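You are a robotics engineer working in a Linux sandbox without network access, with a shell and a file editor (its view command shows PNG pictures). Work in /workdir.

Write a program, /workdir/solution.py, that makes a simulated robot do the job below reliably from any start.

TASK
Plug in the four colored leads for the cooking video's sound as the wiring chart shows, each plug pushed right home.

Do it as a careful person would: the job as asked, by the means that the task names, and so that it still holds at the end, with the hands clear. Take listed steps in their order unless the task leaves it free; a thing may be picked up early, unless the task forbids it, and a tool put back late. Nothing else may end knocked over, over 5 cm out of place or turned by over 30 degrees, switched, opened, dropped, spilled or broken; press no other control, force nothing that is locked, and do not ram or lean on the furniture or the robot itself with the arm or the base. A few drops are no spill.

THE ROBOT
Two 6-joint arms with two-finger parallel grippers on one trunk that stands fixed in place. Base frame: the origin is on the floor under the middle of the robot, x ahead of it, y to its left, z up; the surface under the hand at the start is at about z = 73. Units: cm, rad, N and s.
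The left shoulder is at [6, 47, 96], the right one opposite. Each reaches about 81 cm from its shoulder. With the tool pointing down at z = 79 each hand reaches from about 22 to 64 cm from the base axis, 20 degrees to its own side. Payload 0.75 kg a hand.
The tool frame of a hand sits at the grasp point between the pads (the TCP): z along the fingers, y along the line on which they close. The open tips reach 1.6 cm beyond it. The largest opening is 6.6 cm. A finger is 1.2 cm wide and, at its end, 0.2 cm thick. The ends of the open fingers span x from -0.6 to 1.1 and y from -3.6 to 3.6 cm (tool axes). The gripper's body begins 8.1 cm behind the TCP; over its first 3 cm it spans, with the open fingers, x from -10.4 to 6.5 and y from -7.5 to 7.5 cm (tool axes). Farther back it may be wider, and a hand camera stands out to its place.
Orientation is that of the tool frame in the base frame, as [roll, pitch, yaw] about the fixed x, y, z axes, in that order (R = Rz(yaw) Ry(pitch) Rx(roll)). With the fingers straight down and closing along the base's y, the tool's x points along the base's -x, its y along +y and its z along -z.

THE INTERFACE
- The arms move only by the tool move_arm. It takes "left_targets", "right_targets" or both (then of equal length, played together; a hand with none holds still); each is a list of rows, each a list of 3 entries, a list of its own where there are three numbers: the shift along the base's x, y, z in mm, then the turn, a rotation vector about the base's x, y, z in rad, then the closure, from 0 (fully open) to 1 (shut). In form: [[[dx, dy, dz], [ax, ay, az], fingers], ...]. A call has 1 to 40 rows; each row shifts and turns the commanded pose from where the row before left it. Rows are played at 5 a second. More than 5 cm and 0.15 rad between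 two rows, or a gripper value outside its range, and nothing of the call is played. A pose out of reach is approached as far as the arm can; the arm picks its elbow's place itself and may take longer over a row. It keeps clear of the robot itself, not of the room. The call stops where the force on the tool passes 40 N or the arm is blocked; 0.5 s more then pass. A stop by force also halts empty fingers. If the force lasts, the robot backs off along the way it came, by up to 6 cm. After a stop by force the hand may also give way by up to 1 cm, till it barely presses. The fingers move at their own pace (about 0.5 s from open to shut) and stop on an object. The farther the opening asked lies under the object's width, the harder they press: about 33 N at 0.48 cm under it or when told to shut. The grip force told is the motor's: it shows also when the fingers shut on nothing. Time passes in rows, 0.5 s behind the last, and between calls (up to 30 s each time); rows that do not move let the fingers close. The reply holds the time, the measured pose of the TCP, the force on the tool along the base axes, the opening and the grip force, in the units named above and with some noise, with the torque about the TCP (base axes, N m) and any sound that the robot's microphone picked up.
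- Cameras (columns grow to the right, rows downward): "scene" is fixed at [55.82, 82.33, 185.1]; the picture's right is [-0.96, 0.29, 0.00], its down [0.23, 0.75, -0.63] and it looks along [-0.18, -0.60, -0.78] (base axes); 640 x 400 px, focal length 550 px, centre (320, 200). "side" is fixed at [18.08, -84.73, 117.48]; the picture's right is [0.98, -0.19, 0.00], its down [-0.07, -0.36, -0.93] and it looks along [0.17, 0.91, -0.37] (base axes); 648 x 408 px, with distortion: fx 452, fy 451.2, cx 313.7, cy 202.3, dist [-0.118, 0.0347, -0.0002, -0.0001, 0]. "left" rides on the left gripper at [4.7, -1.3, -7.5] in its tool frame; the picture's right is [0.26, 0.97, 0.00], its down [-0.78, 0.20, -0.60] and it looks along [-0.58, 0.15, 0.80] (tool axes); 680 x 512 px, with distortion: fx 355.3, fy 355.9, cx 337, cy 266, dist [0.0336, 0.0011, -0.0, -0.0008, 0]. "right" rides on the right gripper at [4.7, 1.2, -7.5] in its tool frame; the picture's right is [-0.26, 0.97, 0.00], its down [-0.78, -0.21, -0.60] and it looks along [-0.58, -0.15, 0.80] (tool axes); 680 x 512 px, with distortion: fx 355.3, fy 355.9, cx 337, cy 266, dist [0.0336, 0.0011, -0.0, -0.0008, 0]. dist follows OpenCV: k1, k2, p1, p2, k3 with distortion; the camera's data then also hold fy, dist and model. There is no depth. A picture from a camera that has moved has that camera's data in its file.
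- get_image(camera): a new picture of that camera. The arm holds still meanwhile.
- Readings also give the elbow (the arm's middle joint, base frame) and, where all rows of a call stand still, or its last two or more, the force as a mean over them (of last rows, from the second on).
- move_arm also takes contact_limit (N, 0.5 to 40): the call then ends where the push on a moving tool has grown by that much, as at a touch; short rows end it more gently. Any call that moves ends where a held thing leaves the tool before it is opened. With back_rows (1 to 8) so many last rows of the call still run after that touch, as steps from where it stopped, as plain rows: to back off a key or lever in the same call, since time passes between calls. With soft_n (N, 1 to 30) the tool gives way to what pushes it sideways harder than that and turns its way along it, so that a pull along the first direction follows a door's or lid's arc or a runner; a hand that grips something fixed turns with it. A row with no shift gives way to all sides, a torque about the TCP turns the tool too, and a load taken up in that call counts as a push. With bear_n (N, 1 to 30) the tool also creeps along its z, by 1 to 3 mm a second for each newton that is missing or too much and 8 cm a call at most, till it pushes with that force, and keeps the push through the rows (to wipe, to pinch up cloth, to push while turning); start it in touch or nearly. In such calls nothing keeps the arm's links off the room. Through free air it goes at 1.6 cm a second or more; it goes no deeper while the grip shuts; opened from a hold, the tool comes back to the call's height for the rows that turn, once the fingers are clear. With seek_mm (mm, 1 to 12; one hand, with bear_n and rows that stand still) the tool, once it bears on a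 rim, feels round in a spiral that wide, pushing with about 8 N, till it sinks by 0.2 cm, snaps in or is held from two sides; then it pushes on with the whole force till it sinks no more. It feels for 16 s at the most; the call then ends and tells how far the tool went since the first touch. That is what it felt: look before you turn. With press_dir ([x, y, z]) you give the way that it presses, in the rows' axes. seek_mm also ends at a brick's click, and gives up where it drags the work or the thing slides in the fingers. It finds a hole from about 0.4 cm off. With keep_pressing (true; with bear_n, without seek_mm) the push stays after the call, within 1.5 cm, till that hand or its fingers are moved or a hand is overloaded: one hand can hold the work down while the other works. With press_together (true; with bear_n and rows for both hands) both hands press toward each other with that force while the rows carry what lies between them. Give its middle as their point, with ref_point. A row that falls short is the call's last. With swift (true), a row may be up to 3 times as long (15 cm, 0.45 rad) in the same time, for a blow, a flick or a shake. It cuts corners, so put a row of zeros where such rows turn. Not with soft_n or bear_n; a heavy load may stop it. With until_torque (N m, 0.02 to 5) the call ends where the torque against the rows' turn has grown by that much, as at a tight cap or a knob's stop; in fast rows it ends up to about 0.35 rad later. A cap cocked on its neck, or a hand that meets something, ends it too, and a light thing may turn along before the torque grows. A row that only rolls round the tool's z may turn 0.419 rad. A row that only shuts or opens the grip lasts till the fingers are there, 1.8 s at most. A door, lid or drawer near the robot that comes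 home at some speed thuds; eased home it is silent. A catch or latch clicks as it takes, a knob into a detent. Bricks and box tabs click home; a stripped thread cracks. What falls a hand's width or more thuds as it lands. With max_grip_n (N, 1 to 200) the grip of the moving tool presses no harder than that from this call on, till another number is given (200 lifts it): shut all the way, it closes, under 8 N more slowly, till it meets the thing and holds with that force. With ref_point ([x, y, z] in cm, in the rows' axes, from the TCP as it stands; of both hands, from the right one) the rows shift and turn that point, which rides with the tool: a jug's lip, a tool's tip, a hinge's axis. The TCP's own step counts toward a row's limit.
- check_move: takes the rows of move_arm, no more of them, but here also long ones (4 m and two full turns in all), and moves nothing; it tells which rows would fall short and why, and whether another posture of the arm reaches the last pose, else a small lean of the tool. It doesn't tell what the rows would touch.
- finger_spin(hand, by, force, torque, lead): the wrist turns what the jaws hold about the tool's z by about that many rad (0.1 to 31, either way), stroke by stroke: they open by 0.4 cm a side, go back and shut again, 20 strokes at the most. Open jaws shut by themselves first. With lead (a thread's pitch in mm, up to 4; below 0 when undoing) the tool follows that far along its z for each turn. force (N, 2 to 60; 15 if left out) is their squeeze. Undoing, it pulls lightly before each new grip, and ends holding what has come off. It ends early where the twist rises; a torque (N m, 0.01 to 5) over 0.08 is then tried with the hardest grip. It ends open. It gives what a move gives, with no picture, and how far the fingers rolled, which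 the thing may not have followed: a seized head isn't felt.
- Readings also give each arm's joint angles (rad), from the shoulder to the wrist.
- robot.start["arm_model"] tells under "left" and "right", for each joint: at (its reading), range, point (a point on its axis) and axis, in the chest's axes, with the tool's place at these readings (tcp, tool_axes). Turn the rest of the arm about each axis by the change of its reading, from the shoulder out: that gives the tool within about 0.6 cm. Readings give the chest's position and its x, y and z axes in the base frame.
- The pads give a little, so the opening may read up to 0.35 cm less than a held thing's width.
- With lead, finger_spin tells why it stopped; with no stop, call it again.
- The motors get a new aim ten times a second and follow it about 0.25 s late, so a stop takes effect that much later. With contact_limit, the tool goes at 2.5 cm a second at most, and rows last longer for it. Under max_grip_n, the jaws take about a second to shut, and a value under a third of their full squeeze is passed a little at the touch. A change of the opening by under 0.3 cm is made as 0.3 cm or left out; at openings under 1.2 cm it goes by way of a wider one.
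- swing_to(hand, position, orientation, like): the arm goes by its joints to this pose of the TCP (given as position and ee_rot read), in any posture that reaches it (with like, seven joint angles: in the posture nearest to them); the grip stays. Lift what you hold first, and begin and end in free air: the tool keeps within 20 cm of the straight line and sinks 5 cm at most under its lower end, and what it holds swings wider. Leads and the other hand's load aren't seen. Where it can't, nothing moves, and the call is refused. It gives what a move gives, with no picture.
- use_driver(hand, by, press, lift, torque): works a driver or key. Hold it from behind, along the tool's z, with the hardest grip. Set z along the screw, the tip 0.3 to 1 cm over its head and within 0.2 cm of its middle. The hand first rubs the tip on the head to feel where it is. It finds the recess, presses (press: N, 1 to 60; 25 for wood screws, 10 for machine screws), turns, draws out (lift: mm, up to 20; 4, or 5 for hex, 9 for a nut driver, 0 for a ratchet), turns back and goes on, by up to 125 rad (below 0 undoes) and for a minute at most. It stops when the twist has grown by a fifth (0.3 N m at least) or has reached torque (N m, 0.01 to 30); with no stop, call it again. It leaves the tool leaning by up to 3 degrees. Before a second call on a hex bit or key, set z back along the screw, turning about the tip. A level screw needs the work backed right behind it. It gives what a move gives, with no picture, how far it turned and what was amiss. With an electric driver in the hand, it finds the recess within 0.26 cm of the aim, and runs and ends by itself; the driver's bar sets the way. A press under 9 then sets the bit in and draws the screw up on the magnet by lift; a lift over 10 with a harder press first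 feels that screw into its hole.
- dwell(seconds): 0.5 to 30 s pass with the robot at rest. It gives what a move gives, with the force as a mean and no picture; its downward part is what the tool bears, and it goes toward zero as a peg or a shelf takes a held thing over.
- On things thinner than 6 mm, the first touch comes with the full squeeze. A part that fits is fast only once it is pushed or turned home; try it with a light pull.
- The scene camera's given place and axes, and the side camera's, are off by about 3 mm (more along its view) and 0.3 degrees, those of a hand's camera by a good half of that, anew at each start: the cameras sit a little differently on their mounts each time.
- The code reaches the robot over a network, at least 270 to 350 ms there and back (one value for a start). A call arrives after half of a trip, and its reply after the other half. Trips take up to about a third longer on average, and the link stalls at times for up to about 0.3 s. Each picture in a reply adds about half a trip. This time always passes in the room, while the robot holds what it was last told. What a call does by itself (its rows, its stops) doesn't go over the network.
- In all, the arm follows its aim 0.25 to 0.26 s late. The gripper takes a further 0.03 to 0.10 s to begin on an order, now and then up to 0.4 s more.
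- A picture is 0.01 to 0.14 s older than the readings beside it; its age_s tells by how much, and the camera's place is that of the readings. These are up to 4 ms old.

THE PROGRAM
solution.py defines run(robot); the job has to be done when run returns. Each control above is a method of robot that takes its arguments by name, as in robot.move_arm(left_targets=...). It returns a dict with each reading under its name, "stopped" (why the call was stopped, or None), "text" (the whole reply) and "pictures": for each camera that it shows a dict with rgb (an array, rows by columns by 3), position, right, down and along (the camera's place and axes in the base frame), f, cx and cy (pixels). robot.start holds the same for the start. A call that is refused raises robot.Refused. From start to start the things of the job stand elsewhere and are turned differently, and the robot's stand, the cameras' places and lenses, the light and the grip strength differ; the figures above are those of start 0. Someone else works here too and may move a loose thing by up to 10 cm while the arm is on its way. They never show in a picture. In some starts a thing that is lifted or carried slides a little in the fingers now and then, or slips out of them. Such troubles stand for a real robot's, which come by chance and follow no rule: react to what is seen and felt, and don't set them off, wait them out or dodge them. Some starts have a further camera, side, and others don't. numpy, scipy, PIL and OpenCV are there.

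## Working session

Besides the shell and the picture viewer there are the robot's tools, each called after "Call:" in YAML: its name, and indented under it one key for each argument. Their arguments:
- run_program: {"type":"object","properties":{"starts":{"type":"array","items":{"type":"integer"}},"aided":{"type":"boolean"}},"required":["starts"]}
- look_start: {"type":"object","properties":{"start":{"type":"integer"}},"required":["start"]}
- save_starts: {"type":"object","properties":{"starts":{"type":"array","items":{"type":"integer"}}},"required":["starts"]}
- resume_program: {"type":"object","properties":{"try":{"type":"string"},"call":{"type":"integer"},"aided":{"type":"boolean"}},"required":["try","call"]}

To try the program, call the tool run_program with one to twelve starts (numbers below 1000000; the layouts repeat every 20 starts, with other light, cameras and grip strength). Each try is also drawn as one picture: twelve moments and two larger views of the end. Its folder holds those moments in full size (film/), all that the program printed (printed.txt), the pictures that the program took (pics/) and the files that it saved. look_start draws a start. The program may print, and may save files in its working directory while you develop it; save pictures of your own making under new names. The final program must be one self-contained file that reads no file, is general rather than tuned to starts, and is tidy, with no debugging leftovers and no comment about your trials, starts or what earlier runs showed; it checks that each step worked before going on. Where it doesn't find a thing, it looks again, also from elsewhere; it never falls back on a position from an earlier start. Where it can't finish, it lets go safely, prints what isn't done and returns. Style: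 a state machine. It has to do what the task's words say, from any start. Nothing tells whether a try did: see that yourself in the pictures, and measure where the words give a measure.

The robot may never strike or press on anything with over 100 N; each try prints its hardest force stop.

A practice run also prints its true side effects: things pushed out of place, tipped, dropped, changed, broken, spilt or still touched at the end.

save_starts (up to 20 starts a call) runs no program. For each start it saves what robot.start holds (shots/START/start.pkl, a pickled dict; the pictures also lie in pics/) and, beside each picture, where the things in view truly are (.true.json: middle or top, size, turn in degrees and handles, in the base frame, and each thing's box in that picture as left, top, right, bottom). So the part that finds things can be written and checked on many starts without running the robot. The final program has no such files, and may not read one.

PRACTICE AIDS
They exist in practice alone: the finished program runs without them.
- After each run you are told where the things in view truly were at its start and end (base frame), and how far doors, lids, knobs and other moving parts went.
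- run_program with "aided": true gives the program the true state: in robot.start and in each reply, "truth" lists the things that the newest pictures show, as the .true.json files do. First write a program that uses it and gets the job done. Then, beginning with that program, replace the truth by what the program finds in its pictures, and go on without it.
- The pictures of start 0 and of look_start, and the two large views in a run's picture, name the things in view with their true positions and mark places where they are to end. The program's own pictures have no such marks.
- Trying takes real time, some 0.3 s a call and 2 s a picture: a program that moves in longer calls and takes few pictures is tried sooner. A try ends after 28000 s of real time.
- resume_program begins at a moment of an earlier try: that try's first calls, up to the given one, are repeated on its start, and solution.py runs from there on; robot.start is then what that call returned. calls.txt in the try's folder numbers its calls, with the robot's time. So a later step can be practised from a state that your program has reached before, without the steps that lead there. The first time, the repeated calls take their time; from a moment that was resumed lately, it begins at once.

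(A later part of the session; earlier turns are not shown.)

```bash
cd /workdir && cat src/job.py
```

```text
class Job:
    """The state machine: each state is a method that does one step, checks it and gives the next state."""

    def __init__(self, robot):
        self.calibration = Calibration()
        self.arms = [Arm(robot, name, self.calibration) for name in ("left", "right")]
        self.loose = {colour: [] for colour in WIRING}  # sightings of plugs on the bench: pose, whether it is sure
        self.seats = {}  # for each socket with a plug in it: the arm, tilt and roll that put it there
        self.awkward = set()  # the sockets whose plug could not be taken as it lay
        self.shifted = set()  # the sockets whose plug has been laid somewhere else
        self.latched = set()  # the sockets whose plug was heard to snap in
        self.home = set()  # the sockets whose plug was seen to be right home
        self.setbacks = dict.fromkeys(COLOURS, 0)
        self.surveys = self.entries = 0
        self.arm = self.socket = self.plug = self.lying = self.tilt = self.grip = self.roll = self.place = None
        self.view = self.short = self.strains = self.spot = None
        self.holding = self.inspected = self.covered = self.by_sleeve = False

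    def run(self):
        state = self.survey
        while state:
            try:
                state = state()
            except Setback as setback:
                print(f"{self.socket or 'Survey'}: {setback}")
                state = self.recover
        for socket, colour in COLOURS.items():
            if socket not in self.home:
                print(f"Not done: the {colour} lead is not home in the {socket}.")

    # Shared steps

    @property
    def boxes(self):
        """What the hand has to keep clear of: the fixtures and the other seated plugs."""
        rows = [SOCKETS[socket][0] for socket in self.seats if socket != self.socket]
        return np.concatenate([FIXTURES, np.reshape([[(-4, y - 0.75, 4), (0, y + 0.75, 5.4)] for y in rows], (-1, 2, 3))])

    @property
    def tip(self):
        """Where the held plug's tip is, from the mouth of its socket."""
        return apply(self.arm.pose @ self.grip, self.plug.tip) - [0, SOCKETS[self.socket][0], SOCKET_Z]

    def in_line(self, depth):
        """The tool's pose that has the held plug's tip so deep in its socket."""
        return at_socket(self.plug, self.socket, depth, self.roll) @ inverse(self.grip)

    def park(self, arm):
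        place = self.calibration.x[:3] + [28, 36 * arm.side, 100]
        if np.linalg.norm(arm.pose[:3, 3] - place) > 6:
            arm.travel(frame(attitude(5), place), 14, self.boxes)

    def take_turn(self, arm):
        self.park(self.arms[arm is self.arms[0]])
        self.arm = arm

    def nearer_arms(self, y):
        return sorted(self.arms, key=lambda arm: abs(arm.shoulder[1] + self.calibration.x[1] - y))

    def look(self):
        """A picture from where the hand is; it updates where the loose plugs lie."""
        view = self.arm.look()
        for colour, plug in PLUGS.items():
            found = [(pose, sure) for pose, sure in plug.on_bench(view) if not self.shows_seated(view, colour, pose)]
            view.plugs[colour] = list(found)
            for pose, sure in self.loose[colour]:
                here = [known for other, known in found if np.linalg.norm(other[:3, 3] - pose[:3, 3]) < 3.5]
                missing = view.shows(apply(pose, corners((-3, 3), (-2, 2), (0,)))).all() and view.depth(pose[:3, 3]) < 40
                if (sure and not any(here)) if here else not missing:
                    found = [(other, known) for other, known in found if np.linalg.norm(other[:3, 3] - pose[:3, 3]) >= 3.5]
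                    found.append((pose, sure))
            self.loose[colour] = sorted(found, key=lambda sighting: not sighting[1])[:4]
        return view

    def forget(self, pose):
        self.loose[self.plug.colour] = [sighting for sighting in self.loose[self.plug.colour] if sighting[0] is not pose]

    def shows_seated(self, view, colour, pose):
        """Whether what seems to lie at this pose is a plug in its socket, seen against the bench."""
        homes = [[x, SOCKETS[socket][0], SOCKET_Z] for socket in WIRING[colour] if socket in self.seats for x in (-1.5, -3)]
        return any(np.linalg.norm(view.on_level(view.project([home]), pose[2, 3]) - pose[:3, 3]) < 2 for home in homes)

    def look_from(self, arm, place, tilts):
        """Look with the first of these tilts that the arm can take there; None if there is none."""
        for tilt in tilts:
            pose = frame(attitude(tilt), place)
            if arm.strain([pose], self.boxes) < 1.2:
                self.take_turn(arm)
                arm.closure = 0.0
                arm.travel(pose, 11, self.boxes)
                return self.look()
        return None

    def search(self, colour):
        """Look over the bench, at likely places first, while a loose plug of this colour is missing."""
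        free = [SOCKETS[socket][0] for socket in WIRING[colour] if socket not in self.seats]
        row = sorted(range(32, -57, -14), key=lambda y: abs(y - np.mean(free)))
        for x, y in [pose[:2, 3] for pose, sure in self.loose[colour] if not sure] + [(x, y) for y in row for x in (-9, -21)]:
            if sum(sure for _, sure in self.loose[colour]) >= len(free):
                break
            for arm in self.nearer_arms(y):
                if self.look_from(arm, [min(x - 2, -11), y, 19], (4, -6, 14)):
                    break

    def plug_for(self, socket):
        """Where the loose plug lies that is to go into this socket; None if there is none."""
        colour = COLOURS[socket]
        free = [other for other in WIRING[colour] if other not in self.seats]
        poses = sorted([pose for pose, _ in self.loose[colour][:len(free)]], key=lambda pose: -pose[1, 3])
        return poses[min(free.index(socket), len(poses) - 1)] if poses and socket in free else None

    def loose_ys(self):
        return {socket: self.plug_for(socket)[1, 3] for socket in COLOURS if self.plug_for(socket) is not None}

    def clutter(self, socket, start, y):
        """How many loose plugs and hanging leads the socket's plug would meet if it were shifted from y = start to y."""
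        low, high = min(start, y - 4), max(start, y + 4)
        return (sum(low < other_y < high for other, other_y in self.loose_ys().items() if other != socket)
                + sum(cover(other, SOCKETS[other][0], socket, y) for other in self.seats))

    def making_room(self, ys):
        """The best shift of a loose plug that lets another go to its socket: harm that is left, its socket, its new y."""
        ways = [(np.inf, None, None)]
        for socket, start in ys.items():
            hindered = [other for other in ys if other != socket and cover(other, ys[other], socket, start)]
            if hindered and socket not in self.shifted and self.setbacks[socket] < 4:
                for y in start + np.r_[-12:-2, 3:13]:
                    left = min(harm(other, {**ys, socket: y}) for other in hindered)
                    ways.append((left + self.clutter(socket, start, y) + 0.015 * abs(y - start), socket, y))
        return min(ways, key=lambda way: way[0])

    def places(self):
        """Where the plug could be laid to be taken up again, each place with its cost, the best first."""
        start, ways = self.lying[1, 3], []
        ys = [self.spot] if self.spot is not None else np.r_[start + np.array([-9, -6, 6, 9]), np.linspace(start, SOCKETS[self.socket][0], 4)]
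        for x, y, yaw in corners((-9, -13), ys, (0, 25, -25)):
            place = lying_at(self.plug, x, y, yaw)
            way = np.linalg.norm(place[:3, 3] - self.lying[:3, 3])
            cost = self.clutter(self.socket, start, y) + 0.03 * way + (self.socket in self.awkward and abs(y - start) < 5)
            ways.append((cost + best_pick(place, self.strains, self.boxes)[0], place))
        return sorted(ways, key=lambda way: way[0])

    def measure_grip(self, view, trusted=0.7):
        """Find the held plug in the view, and keep its pose in the tool frame if enough of it fits: gives that share."""
        pose, share = self.plug.near(view, view.tool @ self.grip, Plug.HELD)
        if share > trusted:
            self.grip = inverse(view.tool) @ pose
        return share

    def check_grip(self):
        self.view = self.arm.look()
        if self.measure_grip(self.view) < 0.45:
            raise Setback("the plug is not seen between the fingers")

    def pin_is_in(self):
        self.check_grip()
        return self.tip[0] > 0.3 and np.linalg.norm(self.tip[1:]) < 0.55

    def short_of_home(self, view, socket):
        """How far the plug stands short of home in the socket (cm); None if it is not seen there."""
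        plug = PLUGS[COLOURS[socket]]
        home = at_socket(plug, socket, plug.pin, self.seats[socket][2])
        for expected in (home, shifted(home, [-0.5 * plug.pin, 0, 0])):
            pose, share = plug.near(view, expected, Plug.SEATED)
            off = home[:3, 3] - pose[:3, 3]
            if share > 0.5 and np.abs(off[1:]).max() < 0.5:
                return off[0]
        return None

    def lift(self):
        """Raise the plug off the bench, drawing it out from under a lead that lies across it."""
        arm, back = self.arm, -self.lying[:3, 0] * [1, 1, 0]
        pulls = [shifted(arm.pose, back * way + [0, 0, 0.3]) for way in np.linspace(0, self.plug.pin + 3.5, 5)]
        pulls = pulls[:1] + [pose for pose in pulls[1:] if self.covered and arm.strain([pose], self.boxes, arm.q) < np.inf]
        arm.move(*pulls, shifted(pulls[-1], [0, 0, 1.7]), step=1.0)

    def lay_down(self):
        pose = self.arm.pose
        self.arm.move(shifted(pose, [0, 0, fingertip_drop(pose[:3, :3]) + 0.3 - pose[2, 3]]), step=1.2)
        self.let_go()
        self.look()

    def let_go(self):
        arm = self.arm
        arm.open_to(self.plug.width + 1.1)
        self.holding = False
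        arm.move(raised(arm.pose, 2, 0.5), raised(arm.pose, 5, 3), step=1.5)
        arm.open_to(WIDEST)

    # States

    def survey(self):
        """Find the sockets, and learn each arm's errors from views of them."""
        self.surveys += 1
        shift = (self.surveys - 1) * np.array([-1.0, 6.0 * (-1) ** self.surveys, 1.0])
        for arm, views in zip(self.arms, SURVEY):
            seen = 0
            for place, tilts in views:
                if seen or place[2] > 20:
                    view = self.look_from(arm, place + shift * (not seen), tilts)
                    seen += view is not None and len(view.sockets) > 1
            if seen < 3:
                self.calibration.__init__()
                raise Setback("the sockets were not found")
        for colour in WIRING:
            self.search(colour)
        return self.choose

    def choose(self):
        """Take the socket next whose lead covers no loose plug, or make room for it; put off one that gives trouble."""
        waiting = [socket for socket in COLOURS if socket not in self.home and self.setbacks[socket] < 12]
        if not waiting:
            return self.inspect
        ys = {socket: y for socket, y in self.loose_ys().items() if socket in waiting}
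        self.socket = min(waiting, key=lambda socket: (self.setbacks[socket] // 4, harm(socket, ys)))
        left, socket, self.spot = self.making_room(ys)
        if left + 0.3 < harm(self.socket, ys):
            self.socket = socket
        else:
            self.spot = None
        self.plug = PLUGS[COLOURS[self.socket]]
        return self.revisit if self.socket in self.seats else self.find

    def find(self):
        self.search(self.plug.colour)
        self.lying = self.plug_for(self.socket)
        if self.lying is None:
            raise Setback(f"no loose {self.plug.colour} plug is in sight")
        return self.plan

    def plan(self):
        """Choose the arm and its tilt, and a place to lay the plug first if it lies awkwardly or in the way."""
        self.strains, self.place = insert_strains(self.arms, self.plug, self.socket, self.boxes), None
        strain, arm, self.tilt = best_pick(self.lying, self.strains, self.boxes)
        strain += 9 * (self.socket in self.awkward or self.spot is not None)
        if strain > 2:
            moves = {(arm, tilt): pick_strain(arm, self.lying, tilt, self.boxes) for arm in self.arms for tilt in (8, 15, 0, 22, 29, -10)}
            for onward, place in self.places():
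                first, mover, tilt = best_pick(place, moves, self.boxes)
                if first < np.inf and onward + 1 < strain:
                    arm, self.tilt, self.place = mover, tilt, place
                    break
        if arm is None:
            self.forget(self.lying)
            raise Setback("the plug lies out of reach")
        self.take_turn(arm)
        return self.approach

    def approach(self):
        """Hover over the plug and see where exactly it lies now."""
        arm = self.arm
        arm.closure = 0.25
        for height in (9, 0, 0, 0):
            arm.travel(hover_pose(self.lying, self.tilt), height, self.boxes)
            self.forget(self.lying)
            self.view = self.look()
            sightings = [(np.linalg.norm(pose[:3, 3] - self.lying[:3, 3]), pose) for pose, _ in self.view.plugs[self.plug.colour]]
            moved, pose = min(sightings, key=lambda sighting: sighting[0], default=(np.inf, self.lying))
            turned = abs(difference(pose, self.lying)[5])
            if moved > 3.5 or turned > 0.7 or pick_strain(arm, pose, self.tilt, self.boxes) == np.inf:
                raise Setback("the plug does not lie as it did")
            self.lying = pose
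            if moved < 1.0 and turned < 0.15:
                return self.descend
        raise Setback("the plug does not lie still")

    def descend(self):
        """Bring the fingers round the plug's body, or its sleeve where that has failed, keeping other leads outside."""
        arm, plug = self.arm, self.plug
        self.by_sleeve = self.socket in self.awkward and self.place is not None
        self.awkward ^= {self.socket}
        self.inspected = False
        along, width = (-2.7, 0.8) if self.by_sleeve else (-0.2, plug.width)

        def goal(back, aside, height):
            return shifted(grasp_pose(self.lying, self.tilt, along - back, aside - arm.centre), [0, 0, height])

        ways, self.covered = ways_in(self.view, plug, self.lying)
        ways = [way for way in ways if not (self.by_sleeve and way[0])]
        back, aside = next((way for way in ways if arm.strain([goal(*way, 2)], self.boxes, arm.q) < np.inf), (0, 0))
        over = plug.width + 0.35
        arm.closure = 1 - (width + (0.6 if self.covered else 1.4)) / WIDEST
        steps = [(aside, 4.0), (aside, 2.8), (aside, over), (aside / 3, over)] if aside else [(0, 2.6)]
        for aside, height in steps + [(0, over), (0, 0.9), (0, 0.3)]:
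            arm.move(goal(back, aside, height), step=1.2)
        if arm.pose[2, 3] > goal(back, 0, 0.95)[2, 3]:
            raise Setback("the fingers came down on something")
        arm.closure = 1 - (width + 1.4) / WIDEST
        for way in range(back, -1, -1) if back else [0]:
            arm.move(goal(way, 0, 0.15 * (way > 0)), step=1.2)
        return self.grasp

    def grasp(self):
        """Take the plug and lift it; one that has come up with another lead is to be laid down elsewhere."""
        arm, plug = self.arm, self.plug
        self.grip = inverse(arm.pose) @ self.lying
        arm.open_to(0)
        self.holding = arm.gap > 0.2
        if not self.holding or (not self.by_sleeve and abs(arm.gap - plug.width + 0.1) > 0.2):
            raise Setback(f"the fingers closed to {arm.gap} cm, not on the plug alone")
        self.grip = frame(attitude(self.tilt).T, self.grip[:3, 3] * [1, 0, 1] + [0, arm.centre, 0])
        self.forget(self.lying)
        self.lift()
        if not self.by_sleeve:
            self.check_grip()
            arm.centre = self.grip[1, 3]
            if self.place is None and self.setbacks[self.socket] < 8 and plug.snagged(self.view, self.view.tool @ self.grip):
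                self.spot = None
                self.place = next((place for _, place in self.places() if pick_strain(arm, place, self.tilt, self.boxes) < np.inf), self.lying)
        self.awkward.discard(self.socket)
        return self.carry if self.place is None else self.shift

    def shift(self):
        """Lay the plug where it is out of the way and can be taken in a way that suits its socket."""
        self.arm.travel(shifted(self.place, [0, 0, 1.5]) @ inverse(self.grip), 4, self.boxes)
        self.lay_down()
        self.setbacks[self.socket] += 1
        self.shifted.add(self.socket)
        return self.choose

    def facing(self, aside=0.0, lower=0.0):
        """The tool's pose from which both the held plug and its socket's ring can be seen."""
        offset = [0, -(0.65 + 0.18 * self.plug.pin + aside) * self.arm.side, -0.6 - lower]
        return at_socket(self.plug, self.socket, -2.5, self.roll) @ frame(p=offset) @ inverse(self.grip)

    def carry(self):
        strain, self.roll = best_roll(self.arm, self.plug, self.socket, self.grip, self.boxes)
        if strain == np.inf:
            raise Setback("the plug sits askew in the fingers")
        self.arm.travel(self.facing(), 9, self.boxes)
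        self.entries = 0
        return self.align

    def align(self):
        """Measure ring and plug in one picture, and bring the tip before the hole."""
        arm, share = self.arm, 0.5
        for aside, lower in ((0.0, 0.0), (-0.4, 0.6), (0.4, 0.3), (-0.7, 1.1)):
            arm.settle(self.facing(aside, lower), 0.2, 2)
            view = arm.look()
            share = max(share, self.measure_grip(view, min(share, 0.7)))
            if share > 0.7 and self.socket in view.sockets:
                break
        if share <= 0.5:
            raise Setback("the plug is not seen between the fingers")
        if arm.strain([self.in_line(self.plug.pin)], self.boxes, arm.q) == np.inf:
            raise Setback("the plug sits askew in the fingers")
        for _ in range(3):
            for depth in (-2.2, -1.6, -1.1, -0.65, -0.25):
                arm.move(self.in_line(depth), step=1.0)
            if np.linalg.norm(self.tip[1:]) < 0.14:
                break
        return self.enter

    def enter(self):
        """Feel for the hole."""
        self.entries += 1
        self.arm.snapped = False
        self.arm.seek(3 + 2 * self.entries)
        return self.push if self.pin_is_in() else self.back_off

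    def back_off(self):
        self.arm.move(shifted(self.arm.pose, [-2 - max(self.tip[0], 0), 0, 0]), step=1.0)
        if self.entries > 3:
            raise Setback("the plug does not go into the socket")
        return self.align

    def push(self):
        """Push in line with the socket, harder whenever the plug stalls, till it has snapped in and goes no farther."""
        arm, force = self.arm, np.array([6 + 2 * self.plug.pin, 0, 0])
        for _ in range(14):
            depth, snapped = self.tip[0], arm.snapped
            stopped = arm.press(self.in_line(depth), [depth / 2, SOCKETS[self.socket][0], SOCKET_Z], force, 0.2 * force[0])
            gain = self.tip[0] - depth
            if (snapped and gain < 0.12) or self.tip[0] > self.plug.pin + 0.6 or np.linalg.norm(self.tip[1:]) > 0.7:
                break
            force[0] += -2 if stopped else 3 * (gain < 0.25)
            force[1:] += 0.7 * (arm.load - np.clip(arm.load, -3, 3))[1:]  # a sideways load would jam the pin
        arm.relax()
        return self.release if arm.snapped or self.pin_is_in() else self.back_off

    def release(self):
        if self.arm.snapped:
            self.latched.add(self.socket)
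        self.seats[self.socket] = (self.arm, self.tilt, self.roll)
        self.let_go()
        return self.verify

    def revisit(self):
        """Go back to a plug that is in its socket."""
        arm, self.tilt, self.roll = self.seats[self.socket]
        self.grip = usual_grip(self.plug, self.tilt)
        self.take_turn(arm)
        arm.closure = 0.0
        arm.travel(raised(self.in_line(self.plug.pin), 5, 3), 12, self.boxes)
        return self.verify

    def verify(self):
        """See whether the plug is right home."""
        arm, short = self.arm, self.short_of_home(self.look(), self.socket)
        for pose in [shifted(arm.pose, step) for step in ([-2, 1.5, 1], [-3, -1.5, 3])]:
            if short is None and arm.strain([pose], self.boxes, arm.q) < np.inf:
                arm.move(pose)
                short = self.short_of_home(self.look(), self.socket)
        if short is None or short > 0.2:
            self.latched.discard(self.socket)
        if short is None:
            del self.seats[self.socket]
            raise Setback("the plug is not seen in the socket")
        if self.socket in self.latched or (short < 0.08 and self.setbacks[self.socket] > 1):
            self.home.add(self.socket)
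            return self.choose
        self.setbacks[self.socket] += 1
        self.short = short
        return self.regrip if self.setbacks[self.socket] % 4 else self.choose

    def regrip(self):
        """Take hold again of a plug that stands short of home."""
        arm = self.arm
        self.inspected = arm.snapped = False
        self.grip = shifted(usual_grip(self.plug, self.tilt), [0, arm.centre, -0.4])
        goal = self.in_line(self.plug.pin - self.short)
        arm.closure = 1 - (self.plug.width + 1.4) / WIDEST
        for height in (3.5, 2.4, 1.2, 0.4, 0.0):
            arm.move(raised(goal, height), step=1.2)
        self.grip = inverse(arm.pose) @ at_socket(self.plug, self.socket, self.plug.pin - self.short, self.roll)
        arm.open_to(0)
        self.holding = arm.gap > 0.3
        if not self.holding:
            raise Setback("the fingers missed the plug")
        return self.push

    def recover(self):
        """Leave what is held in its socket or on the bench, get clear and look again."""
        arm = self.arm
        if self.socket is None:
            return self.survey if self.surveys < 4 else self.finish
        self.setbacks[self.socket] += 1
        try:
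            arm.relax()
            if self.holding and arm.gap > 0.2:
                if self.tip[0] > 0.6 and np.linalg.norm(self.tip[1:]) < 1:
                    return self.release
                if self.tip[0] > -6 and self.tip[2] > -2.2:
                    arm.move(shifted(arm.pose, [-6 - self.tip[0], 0, 0]), step=1.5)
                self.lay_down()
            elif arm.pose[2, 3] < 9:
                self.let_go()
                self.look()
        except Setback:
            arm.open_to(self.plug.width + 1.1)
        self.holding = False
        for arm in self.arms:
            if arm.stuck:
                arm.unwind()
        return self.choose

    def inspect(self):
        """Once the last plug has been handled, look at every one again."""
        if self.inspected:
            return self.finish
        self.inspected = True
        for socket in self.home:
            self.setbacks[socket] = min(self.setbacks[socket], 2) if socket in self.seats else 0
        self.home.clear()
        return self.choose

    def finish(self):
        for arm in self.arms:
            try:
                self.park(arm)
            except Setback as setback:
                print(f"The {arm.name} hand is not parked: {setback}")
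        return None


SURVEY = [
    [((-19, 14, 24), (28, 15)), ((-18, 24, 21), (3,)), ((-18, 4, 21), (3, 12)), ((-16, -6, 13), (25, 35)),
     ((-15, 6, 11), (30, 20)), ((-14, 17, 12), (20, 10))],
    [((-19, -34, 24), (28, 15)), ((-18, -44, 21), (3,)), ((-18, -24, 21), (3, 12)), ((-16, -16, 13), (25, 35)),
     ((-15, -28, 11), (30, 20)), ((-14, -40, 12), (20, 10))],
]


def run(robot):
    Job(robot).run()
```

```bash
cd /workdir && cat src/core.py src/arm.py src/plan.py
```

```text
import numpy as np
import cv2

# The bench frame: origin on the bench top under the mixer's MIC 1 socket, x into the
# sockets, y to the left along their row, z up.  Lengths in cm.
SOCKET_Z = 4.7
SOCKETS = {  # name: (y, diameter of the metal ring, colour of the housing)
    "red microphone OUT": (20.9, 1.75, "red"),
    "blue microphone OUT": (9.98, 1.75, "blue"),
    "mixer MIC 1": (0.0, 1.75, "grey"),
    "mixer MIC 2": (-5.0, 1.75, "grey"),
    "mixer PHONES": (-10.0, 1.37, "grey"),
    "mixer LINE": (-15.0, 1.37, "grey"),
    "mixer POWER": (-20.0, 1.37, "grey"),
    "monitor AUDIO": (-29.29, 1.37, "grey"),
    "monitor PHONES": (-34.08, 1.37, "grey"),
    "battery 12 V": (-43.65, 1.37, "orange"),
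}
WIRING = {
    "red": ("red microphone OUT", "mixer MIC 1"),
    "blue": ("blue microphone OUT", "mixer MIC 2"),
    "green": ("mixer LINE", "monitor AUDIO"),
    "yellow": ("mixer POWER", "battery 12 V"),
}
COLOURS = {socket: colour for colour, sockets in WIRING.items() for socket in sockets}
RINGS = np.array([[0.0, y, SOCKET_Z] for y, _, _ in SOCKETS.values()])
RING_WIDTHS = np.array([width for _, width, _ in SOCKETS.values()])
HOUSINGS = [colour for _, _, colour in SOCKETS.values()]
WOOD = np.array([0.35, -0.38], np.float32)  # log(red / green) and log(blue / green) of the bench top
WIDEST = 6.6
TILTS = (8, 15, 22, 29, 35, 41)  # degrees by which the fingers may lean toward the pin of the plug they hold
JOINTS = [0, 1, 3, 4, 5, 6]
PLAY = np.array([4.5, 12.5, 6.5, 1.2, 0.6, 3.5]) * 1e-3  # rad by which friction lets each joint trail its aim
STIFFNESS = np.array([77.0, 185.0, 260.0, 51.0, 70.0, 20.0])  # N m per rad
MOST_BIAS = np.array([1.6, 1.6, 1.6, 0.05, 0.05, 0.05])  # cm and rad; a greater miss means that something is in the way
MOST_LEAD = 0.11  # rad by which the waist may be aimed ahead before the arm counts as blocked


def rot(vector):
    return cv2.Rodrigues(np.asarray(vector, float))[0]


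def rotvec(R):
    return cv2.Rodrigues(np.ascontiguousarray(R))[0].ravel()


def frame(R=np.eye(3), p=(0, 0, 0)):
    T = np.eye(4)
    T[:3, :3], T[:3, 3] = R, p
    return T


def inverse(T):
    return frame(T[:3, :3].T, -T[:3, :3].T @ T[:3, 3])


def apply(T, points):
    return np.asarray(points, float) @ T[:3, :3].T + T[:3, 3]


def shifted(T, shift):
    return frame(T[:3, :3], T[:3, 3] + shift)


def turn_about(point, vector):
    R = rot(vector)
    return frame(R, point - R @ point)


def difference(A, B):
    """Shift and turn that lead from pose A to pose B."""
    return np.r_[B[:3, 3] - A[:3, 3], rotvec(B[:3, :3] @ A[:3, :3].T)]


def attitude(tilt, yaw=0.0, roll=0.0):
    """Fingers down, leaning forward by tilt; rolled about the heading, which is yaw (degrees)."""
    tilt, yaw, roll = np.radians([tilt, yaw, roll])
    return rot([0, 0, yaw]) @ rot([roll, 0, 0]) @ rot([0, -tilt, 0]) @ np.diag([-1.0, 1.0, -1.0])


def camera_pose(picture):
    axes = np.array([picture["right"], picture["down"], picture["along"]], float).T
    return frame(rot(rotvec(axes)), picture["position"])


def corners(xs, ys, zs):
    return np.array([(x, y, z) for x in xs for y in ys for z in zs], float)


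def finger(side, gap):
    """Corners of one finger in the tool frame."""
    inner = gap / 2
    return np.r_[corners((-0.6, 1.1), (inner, inner + 0.3), (1.6,)),
                 corners((-2.2, 2.7), (inner, inner + 2.2), (-5.0,))] * [1, side, 1]


def lattice(*spans, step=1.5):
    return corners(*[np.linspace(low, high, int(np.ceil((high - low) / step)) + 1) for low, high in spans])


FINGERS = np.concatenate([finger(side, 3.0)[:4] * (1 - t) + finger(side, 3.0)[4:] * t
                          for side in (1, -1) for t in np.linspace(0, 1, 6)])
HAND = np.r_[lattice((-2.2, 2.7), (-3.8, 3.8), (-8, -5.5)),  # finger roots
             lattice((-2.5, 2.7), (-7.5, 7.5), (-11, -8.1)),  # rail
             lattice((-9.9, -3), (-2.4, 2.4), (-14, -9.4)),  # bracket
             lattice((-10.8, -10.8), (-2.4, 2.4), (-12, -11.2)),
             lattice((3.5, 6.5), (-2.5, 2.5), (-9.5, -7)),  # camera
             lattice((-3, 3), (-3, 3), (-20, -11), step=3)]  # wrist
FIXTURES = np.array([
    [(0, -47, 0), (10, 24.2, 7.7)],  # housings
    [(-1.2, -48, 0), (10, 25, 1.5)],  # board
    [(3.2, -14.2, 0), (5.5, 0, 9.3)],  # knobs
    [(1.5, 19.2, 0), (4.8, 22.6, 19.2)],  # red microphone
    [(1.5, 8.3, 0), (4.8, 11.7, 19.2)],  # blue microphone
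    [(4.5, -37, 0), (8, -26.5, 14.2)],  # monitor's screen
    [(11, -90, 0), (30, 30, 35)],  # charts
    [(-25.2, -90, 0), (-19, -58.5, 10.6)],  # jars
    [(-14, -90, 0), (6, -64, 9)],  # rack
])
STAND = np.array([(-20, -70, 0), (18.5, 70, 82)])  # the robot's own stand, in the base frame


def clearance(points, boxes):
    outside = np.maximum(boxes[:, None, 0] - points, points - boxes[:, None, 1])
    return np.min(np.linalg.norm(np.maximum(outside, 0), axis=2) + np.minimum(outside.max(2), 0))


def between(start, goals, step, turn=0.1):
    """Poses along straight lines from start through the goals."""
    poses = []
    for goal in goals:
        d = difference(start, goal)
        n = int(max(1, np.ceil(np.linalg.norm(d[:3]) / step), np.ceil(np.linalg.norm(d[3:]) / turn)))
        poses += [frame(rot(k * d[3:]) @ start[:3, :3], start[:3, 3] + k * d[:3]) for k in np.arange(1, n + 1) / n]
        start = goal
    return poses


class Setback(Exception):
    """A step did not work out."""


class Arm:
    """One arm, commanded by true poses of its tool in the bench frame."""

    def __init__(self, robot, name, calibration):
        self.robot, self.name, self.calibration = robot, name, calibration
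        self.side = 1 if name == "left" else -1
        self.slot = slice(6, 24) if name == "left" else slice(24, 42)
        start, model = robot.start, robot.start["arm_model"][name]
        chest = frame(np.array(start["chest axes"]).T, np.round(start["chest position"], 1))
        self.axes = np.array(model["axis"])[JOINTS] @ chest[:3, :3].T
        self.axes /= np.linalg.norm(self.axes, axis=1, keepdims=True)
        self.points = apply(chest, np.array(model["point"])[JOINTS])
        self.home = chest @ frame(rot(rotvec(np.array(model["tool_axes"]).T)), model["tcp"])
        self.at = np.array(model["at"])[JOINTS]
        self.range = np.array(model["range"])[JOINTS]
        self.shoulder = self.points[1]
        self.slack = np.zeros(6)  # by how much friction holds each joint behind its aim
        self.bias = np.zeros(6)  # the shift and turn by which the tool was last off its aim beyond that
        self.closure = 0.0
        self.snapped = self.stuck = False
        self.centre = 0.0  # where the fingers meet, along the tool's y
        self.read(start)
        self.aim = self.reading
        self.mount = inverse(self.reading) @ camera_pose(start["pictures"][name])

    def forward(self, q, base=np.eye(4)):
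        T, axes, points = base, [], []
        for axis, point, angle in zip(self.axes, self.points, q - self.at):
            axes.append(T[:3, :3] @ axis)
            points.append(apply(T, point))
            T = T @ turn_about(point, axis * angle)
        return T @ self.home, np.array(axes), np.array(points)

    def solve(self, goal, q, base=np.eye(4), rounds=20, damping=0.02):
        """Joint angles near q for this pose, and what is left of the way (cm)."""
        scale = np.array([1, 1, 1, 15, 15, 15.0])
        for _ in range(rounds):
            T, axes, points = self.forward(q, base)
            error = difference(T, goal) * scale
            if np.linalg.norm(error) < 0.003:
                break
            J = np.r_[np.cross(axes, T[:3, 3] - points).T, axes.T] * scale[:, None]
            step = np.linalg.solve(J.T @ J + damping * np.eye(6), J.T @ error)
            q = np.clip(q + step * min(1, 0.4 / (np.abs(step).max() + 1e-9)), *self.range.T)
        return q, np.linalg.norm(error)

    def joints_for(self, goal, q):
        """Joint readings at which the tool truly has this pose in the bench frame."""
        offsets = self.calibration.x[self.slot][6:12]
        q, miss = self.solve(goal, q + offsets, self.calibration.base(self))
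        return q - offsets, miss

    def strain(self, poses, boxes=FIXTURES, q=np.array([0.8, 0.4, 1.7, 0.0, 0.9, 0.8])):
        """How near these poses come to the arm's limits or the boxes: 0 if far, infinite if too near."""
        boxes = np.r_[boxes, [STAND + self.calibration.x[:3]]]
        rooms = [min(clearance(apply(pose, HAND), boxes), clearance(apply(pose, FINGERS), boxes) + 1.2) for pose in poses]
        if min(rooms) < 0.7:
            return np.inf
        worst = 0.0
        for pose, room in zip(poses, rooms):
            q, miss = self.joints_for(pose, q)
            margins = np.array([(room - 0.7) / 1.5, (q[2] - 0.5) / 0.5, (q[4] - 0.2) / 0.3,
                                (np.minimum(q - self.range[:, 0], self.range[:, 1] - q).min() - 0.08) / 0.3])
            if miss > 0.05 or margins.min() < 0:
                return np.inf
            worst = max(worst, np.sum(np.maximum(1 - margins, 0) ** 2))
        return worst

    def read(self, reply):
        roll, pitch, yaw = reply[self.name + "_ee_rot"]
        self.reading = frame(rot([0, 0, yaw]) @ rot([0, pitch, 0]) @ rot([roll, 0, 0]), reply[self.name + "_position"])
        self.q = self.solve(self.reading, np.array(reply[self.name + "_joint angles"])[JOINTS], rounds=2, damping=20)[0]
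        self.gap = reply[self.name + "_finger_gap"]
        self.load = np.array(reply[self.name + "_wrist_force"], float)

    @property
    def pose(self):
        return self.calibration.poses(self, self.q)[0]

    def aim_for(self, q):
        """The pose to command for these joint aims: the arm sags the more, the farther it reaches."""
        T = self.forward(q)[0]
        outward = T[:2, 3] - self.shoulder[:2]
        reach = np.linalg.norm(outward)
        sag = np.r_[outward * 0.02 * (1 - 20 / reach), 0.042 * (reach - 35)]
        return frame(rot(self.bias[3:]) @ T[:3, :3], T[:3, 3] + sag + self.bias[:3])

    def play(self, aims, rest, **options):
        """Lead the commanded pose through these aims, then keep it for so many rows."""
        aims = between(self.aim, aims, 4.5, 0.14)
        aims += (aims or [self.aim])[-1:] * rest
        for first in range(0, len(aims), 40):
            rows = []
            for aim in aims[first:first + 40]:
                d, self.aim = difference(self.aim, aim).round(12), aim
                rows.append([list(d[:3] * 10), list(d[3:]), self.closure])
            reply = self.robot.move_arm(**{self.name + "_targets": rows}, **options)
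            self.read(reply)
            self.snapped |= "snap" in str(reply.get("heard"))
            if reply["stopped"]:
                self.aim = self.reading
                break
            if any("out of reach" in key for key in reply):
                self.aim = self.aim_for(self.q + self.slack)
        return reply["stopped"]

    def move(self, *goals, step=3.0):
        """Straight through the given poses; each joint is aimed ahead by its friction play."""
        path = [self.q]
        for pose in between(self.pose, goals, step):
            path.append(self.joints_for(pose, path[-1])[0])
        slack, aims = self.slack, []
        for before, after in zip(path, path[1:]):
            slack = np.where(np.abs(after - before) > 4e-4, PLAY * np.sign(after - before), slack)
            aims.append(self.aim_for(after + slack))
        stopped = self.play(aims, 1)
        if stopped or np.linalg.norm(difference(self.pose, goals[-1])[:3]) > 2:
            self.bias = np.zeros(6)
            raise Setback(stopped or "the arm did not get to its goal")
        self.slack = np.where(np.abs(self.q - path[0]) > 0.002, slack, np.clip(path[-1] + slack - self.q, -PLAY, PLAY))
        self.bias = np.clip(self.bias + difference(self.aim_for(self.q + self.slack), self.aim), -MOST_BIAS, MOST_BIAS)

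    def seek(self, radius):
        """Feel for a hole ahead, and end with a touch so that the commanded pose is known again."""
        ahead = self.calibration.base(self)[0, :3]
        stopped = self.play([], 5, bear_n=9, seek_mm=radius, press_dir=list(ahead))
        for _ in range(3):
            stopped = stopped or self.play([shifted(self.aim, 1.5 * ahead)], 0, contact_limit=1.5)

    def press(self, goal, point, force, rocking=0.0):
        """Aim the soft joints past the goal so that they push at the point with this force (N), rocking round sideways."""
        q = self.joints_for(goal, self.q)[0]
        _, axes, points = self.forward(self.q + self.calibration.x[self.slot][6:12], self.calibration.base(self))
        give = np.cross(axes, point - points) / 100 / STIFFNESS[:, None]
        sways = [[0.0, np.sin(angle), np.cos(angle)] for angle in np.arange(8 if rocking else 0) * np.pi / 4]
        aims = force + rocking * np.array(sways + [[0.0, 0.0, 0.0]])
        leads = aims @ give[0]
        aims[:, 1] -= (leads - np.clip(leads, -MOST_LEAD, MOST_LEAD)) / give[0, 1]
        return self.play(between(self.aim, [self.aim_for(q + self.slack + give @ aim) for aim in aims], 1.5, 0.06), 2)

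    def relax(self):
        self.press(self.pose, self.pose[:3, 3], np.zeros(3))

    def settle(self, goal, tolerance, tries=4):
        for _ in range(tries):
            d = difference(self.pose, goal)
            if np.linalg.norm(d[:3]) < tolerance and np.linalg.norm(d[3:]) < 0.015:
                break
            self.move(goal)

    def travel(self, goal, height, boxes=FIXTURES):
        """To the goal by way of at least this height, with a detour where the straight way is tight."""
        start, routes = self.pose, []
        for rise, back in [(0, 0), (0, 3), (4, 0), (4, 4), (0, 7), (10, 0), (10, 7), (16, 10)]:
            ups = [shifted(end, [0, 0, max(0, height + rise - end[2, 3])]) for end in (start, goal)]
            route = [ups[0], shifted(ups[0], [-back * (start[0, 3] > -14), 0, 0]),
                     shifted(ups[1], [-back * (goal[0, 3] > -14), 0, 0]), ups[1], goal]
            poses = [pose for pose in between(start, route, 3, 0.2) if np.abs(difference(start, pose)[:3]).max() > 1.5]
            strain = self.strain(poses + [goal], boxes, self.q)
            routes.append((strain + 0.03 * (rise + back), route))
            if strain < self.strain([goal], boxes) + 0.4:
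                break
        strain, route = min(routes, key=lambda r: r[0])
        self.stuck = strain == np.inf and self.strain([goal], boxes) < np.inf
        if strain == np.inf:
            raise Setback("there is no free way to the goal")
        self.move(*[pose for before, pose in zip([start] + route, route) if pose is goal or not np.allclose(before, pose)])

    def unwind(self):
        """Get out of a posture from which no way leads on: up and away from the fixtures, then by the joints."""
        near = self.pose[0, 3] > -12
        for shift in ([-2 * near, 0, 3], [-4 * near, 0, 3], [0, 0, max(0, 24 - self.pose[2, 3])]):
            self.play([shifted(self.aim, shift)], 1)
        rest = frame(attitude(0), [28, 36 * self.side, 103])
        try:
            self.read(self.robot.swing_to(hand=self.name, position=list(rest[:3, 3]), orientation=[np.pi, 0, np.pi],
                                          like=self.robot.start[self.name + "_joint angles"]))
        except self.robot.Refused:
            return
        self.aim = rest if np.linalg.norm(difference(self.reading, rest)[:3]) < 2 else self.reading
        self.bias, self.stuck = np.zeros(6), False

    def open_to(self, gap):
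        self.closure = float(np.clip(1 - gap / WIDEST, 0, 1))
        self.play([], 1)

    def look(self):
        picture = self.robot.get_image(camera=self.name)["pictures"][self.name]
        view = View(picture, self.mount, self.gap)
        view.q = self.solve(camera_pose(picture) @ inverse(self.mount), self.q, rounds=3, damping=20)[0]
        view.tool, view.pose, _ = self.calibration.poses(self, view.q)
        view.sockets = self.calibration.observe(self, view)
        return view


def heading(pose):
    return np.degrees(np.arctan2(pose[1, 0], pose[0, 0]))


def lying_at(plug, x, y, yaw):
    return frame(rot([0, 0, np.radians(yaw)]), [x, y, plug.width / 2])


def at_socket(plug, socket, depth, roll=0.0):
    """The plug's pose in line with the socket, its tip so deep in it."""
    return frame(rot([np.radians(roll), 0, 0]), [depth - plug.tip[0], SOCKETS[socket][0], SOCKET_Z])


def fingertip_drop(R):
    """How far the fingers reach below the tool's origin in this attitude."""
    return -np.min(np.r_[finger(1, 1.5), finger(-1, 1.5)] @ R[2])


def grasp_pose(lying, tilt, along=-0.2, aside=0.0):
    """The tool's pose with its fingertips just over the bench on either side of the plug's body."""
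    R = attitude(tilt, heading(lying))
    place = apply(lying, [along, aside, 0]) - R @ [0.1, 0, 1.1]
    return frame(R, [place[0], place[1], fingertip_drop(R) + 0.08 + max(0, lying[2, 3] - 0.95)])


def raised(pose, height, back=0.0):
    """The tool's pose farther up and back, along the plane between the fingers."""
    shift, across = np.array([-back, 0, height]), pose[:3, 1]
    return shifted(pose, shift - (shift @ across) * across)


def hover_pose(lying, tilt):
    return shifted(grasp_pose(lying, tilt, along=-0.7 - 0.06 * tilt), [0, 0, 4.5])


def usual_grip(plug, tilt):
    """The plug's pose in the tool frame when it is taken from the bench with this tilt."""
    lying = lying_at(plug, 0, 0, 0)
    return inverse(grasp_pose(lying, tilt)) @ lying


def ways_in(view, plug, lying):
    """Where, behind and beside the grip, the fingers can come down with no lead under or between them, the best first."""
    leads, side = plug.leads_around(view, lying), plug.width / 2 + 0.7

    def crowding(xs, ys, zs):
        return np.mean(sample(leads, view.project(apply(lying, lattice(xs, ys, zs, step=0.25)))))

    low, high = (0.3 - plug.width / 2, plug.width / 2), (plug.width / 2, 2.5)
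    costs = {(back, aside): 0.004 * (back + abs(aside)) + crowding((-1.0 - back, 0.5 - back), (aside - side, aside + side), high)
             + 0.3 * sum(crowding((-1.0 - back, 0.5 - back), (y, y), low) for y in (side - 0.3, 0.3 - side))
             for back in range(4) for aside in (0, 1.5, -1.5, 3, -3)}
    return sorted(costs, key=costs.get), crowding((-2.0, plug.tip[0] + 0.3), (-side - 0.5, side + 0.5), (0.4, 0.9)) > 0.02


def cover(socket, start, other, y):
    """How likely the socket's lead, with its plug brought from y = start, comes to lie over the other socket's plug at y."""
    end = SOCKETS[socket][0]
    low, high = sorted([end, end + 0.6 * (start - end)])
    reach = 4.0 if COLOURS[socket] == COLOURS[other] else 6.5
    return float(np.clip((reach - max(low - y, y - high)) / 3, 0, 1))


def harm(socket, ys):
    """How many of the plugs that lie at these ys would be covered once this socket has its plug."""
    if socket not in ys:
        return 0.0
    return sum(cover(socket, ys[socket], other, y) for other, y in ys.items() if y != ys[socket])


def pick_strain(arm, lying, tilt, boxes):
    return arm.strain([hover_pose(lying, tilt), grasp_pose(lying, tilt)], boxes)


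def best_roll(arm, plug, socket, grip, boxes):
    """Strain and roll about the plug's axis of the easiest way to push it in with this grip."""
    ways = []
    for roll in (0, 12, -12, 24, -24, 36, -36):
        poses = [at_socket(plug, socket, depth, roll) @ inverse(grip) for depth in (-2.5, plug.pin)]
        ways.append((arm.strain(poses, boxes) + 0.4 * (roll / 30) ** 2, roll))
        if ways[-1][0] < 0.05 + 0.4 * (roll / 30) ** 2:
            break
    return min(ways)


def insert_strains(arms, plug, socket, boxes):
    """For each arm and tilt with which the plug can be pushed into the socket, the strain of it."""
    strains = {}
    for arm in arms:
        for tilt in TILTS:
            strain = best_roll(arm, plug, socket, usual_grip(plug, tilt), boxes)[0]
            if strain < np.inf:
                strains[arm, tilt] = strain + 0.3 * ((tilt - 29) / 15) ** 2
    return strains


def best_pick(lying, strains, boxes):
    """Strain, arm and tilt of the easiest way to take the plug straight from where it lies to its socket."""
    best = (np.inf, None, None)
    for (arm, tilt), strain in sorted(strains.items(), key=lambda item: item[1]):
        if strain < best[0]:
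            best = min(best, (strain + pick_strain(arm, lying, tilt, boxes), arm, tilt), key=lambda way: way[0])
    return best
```

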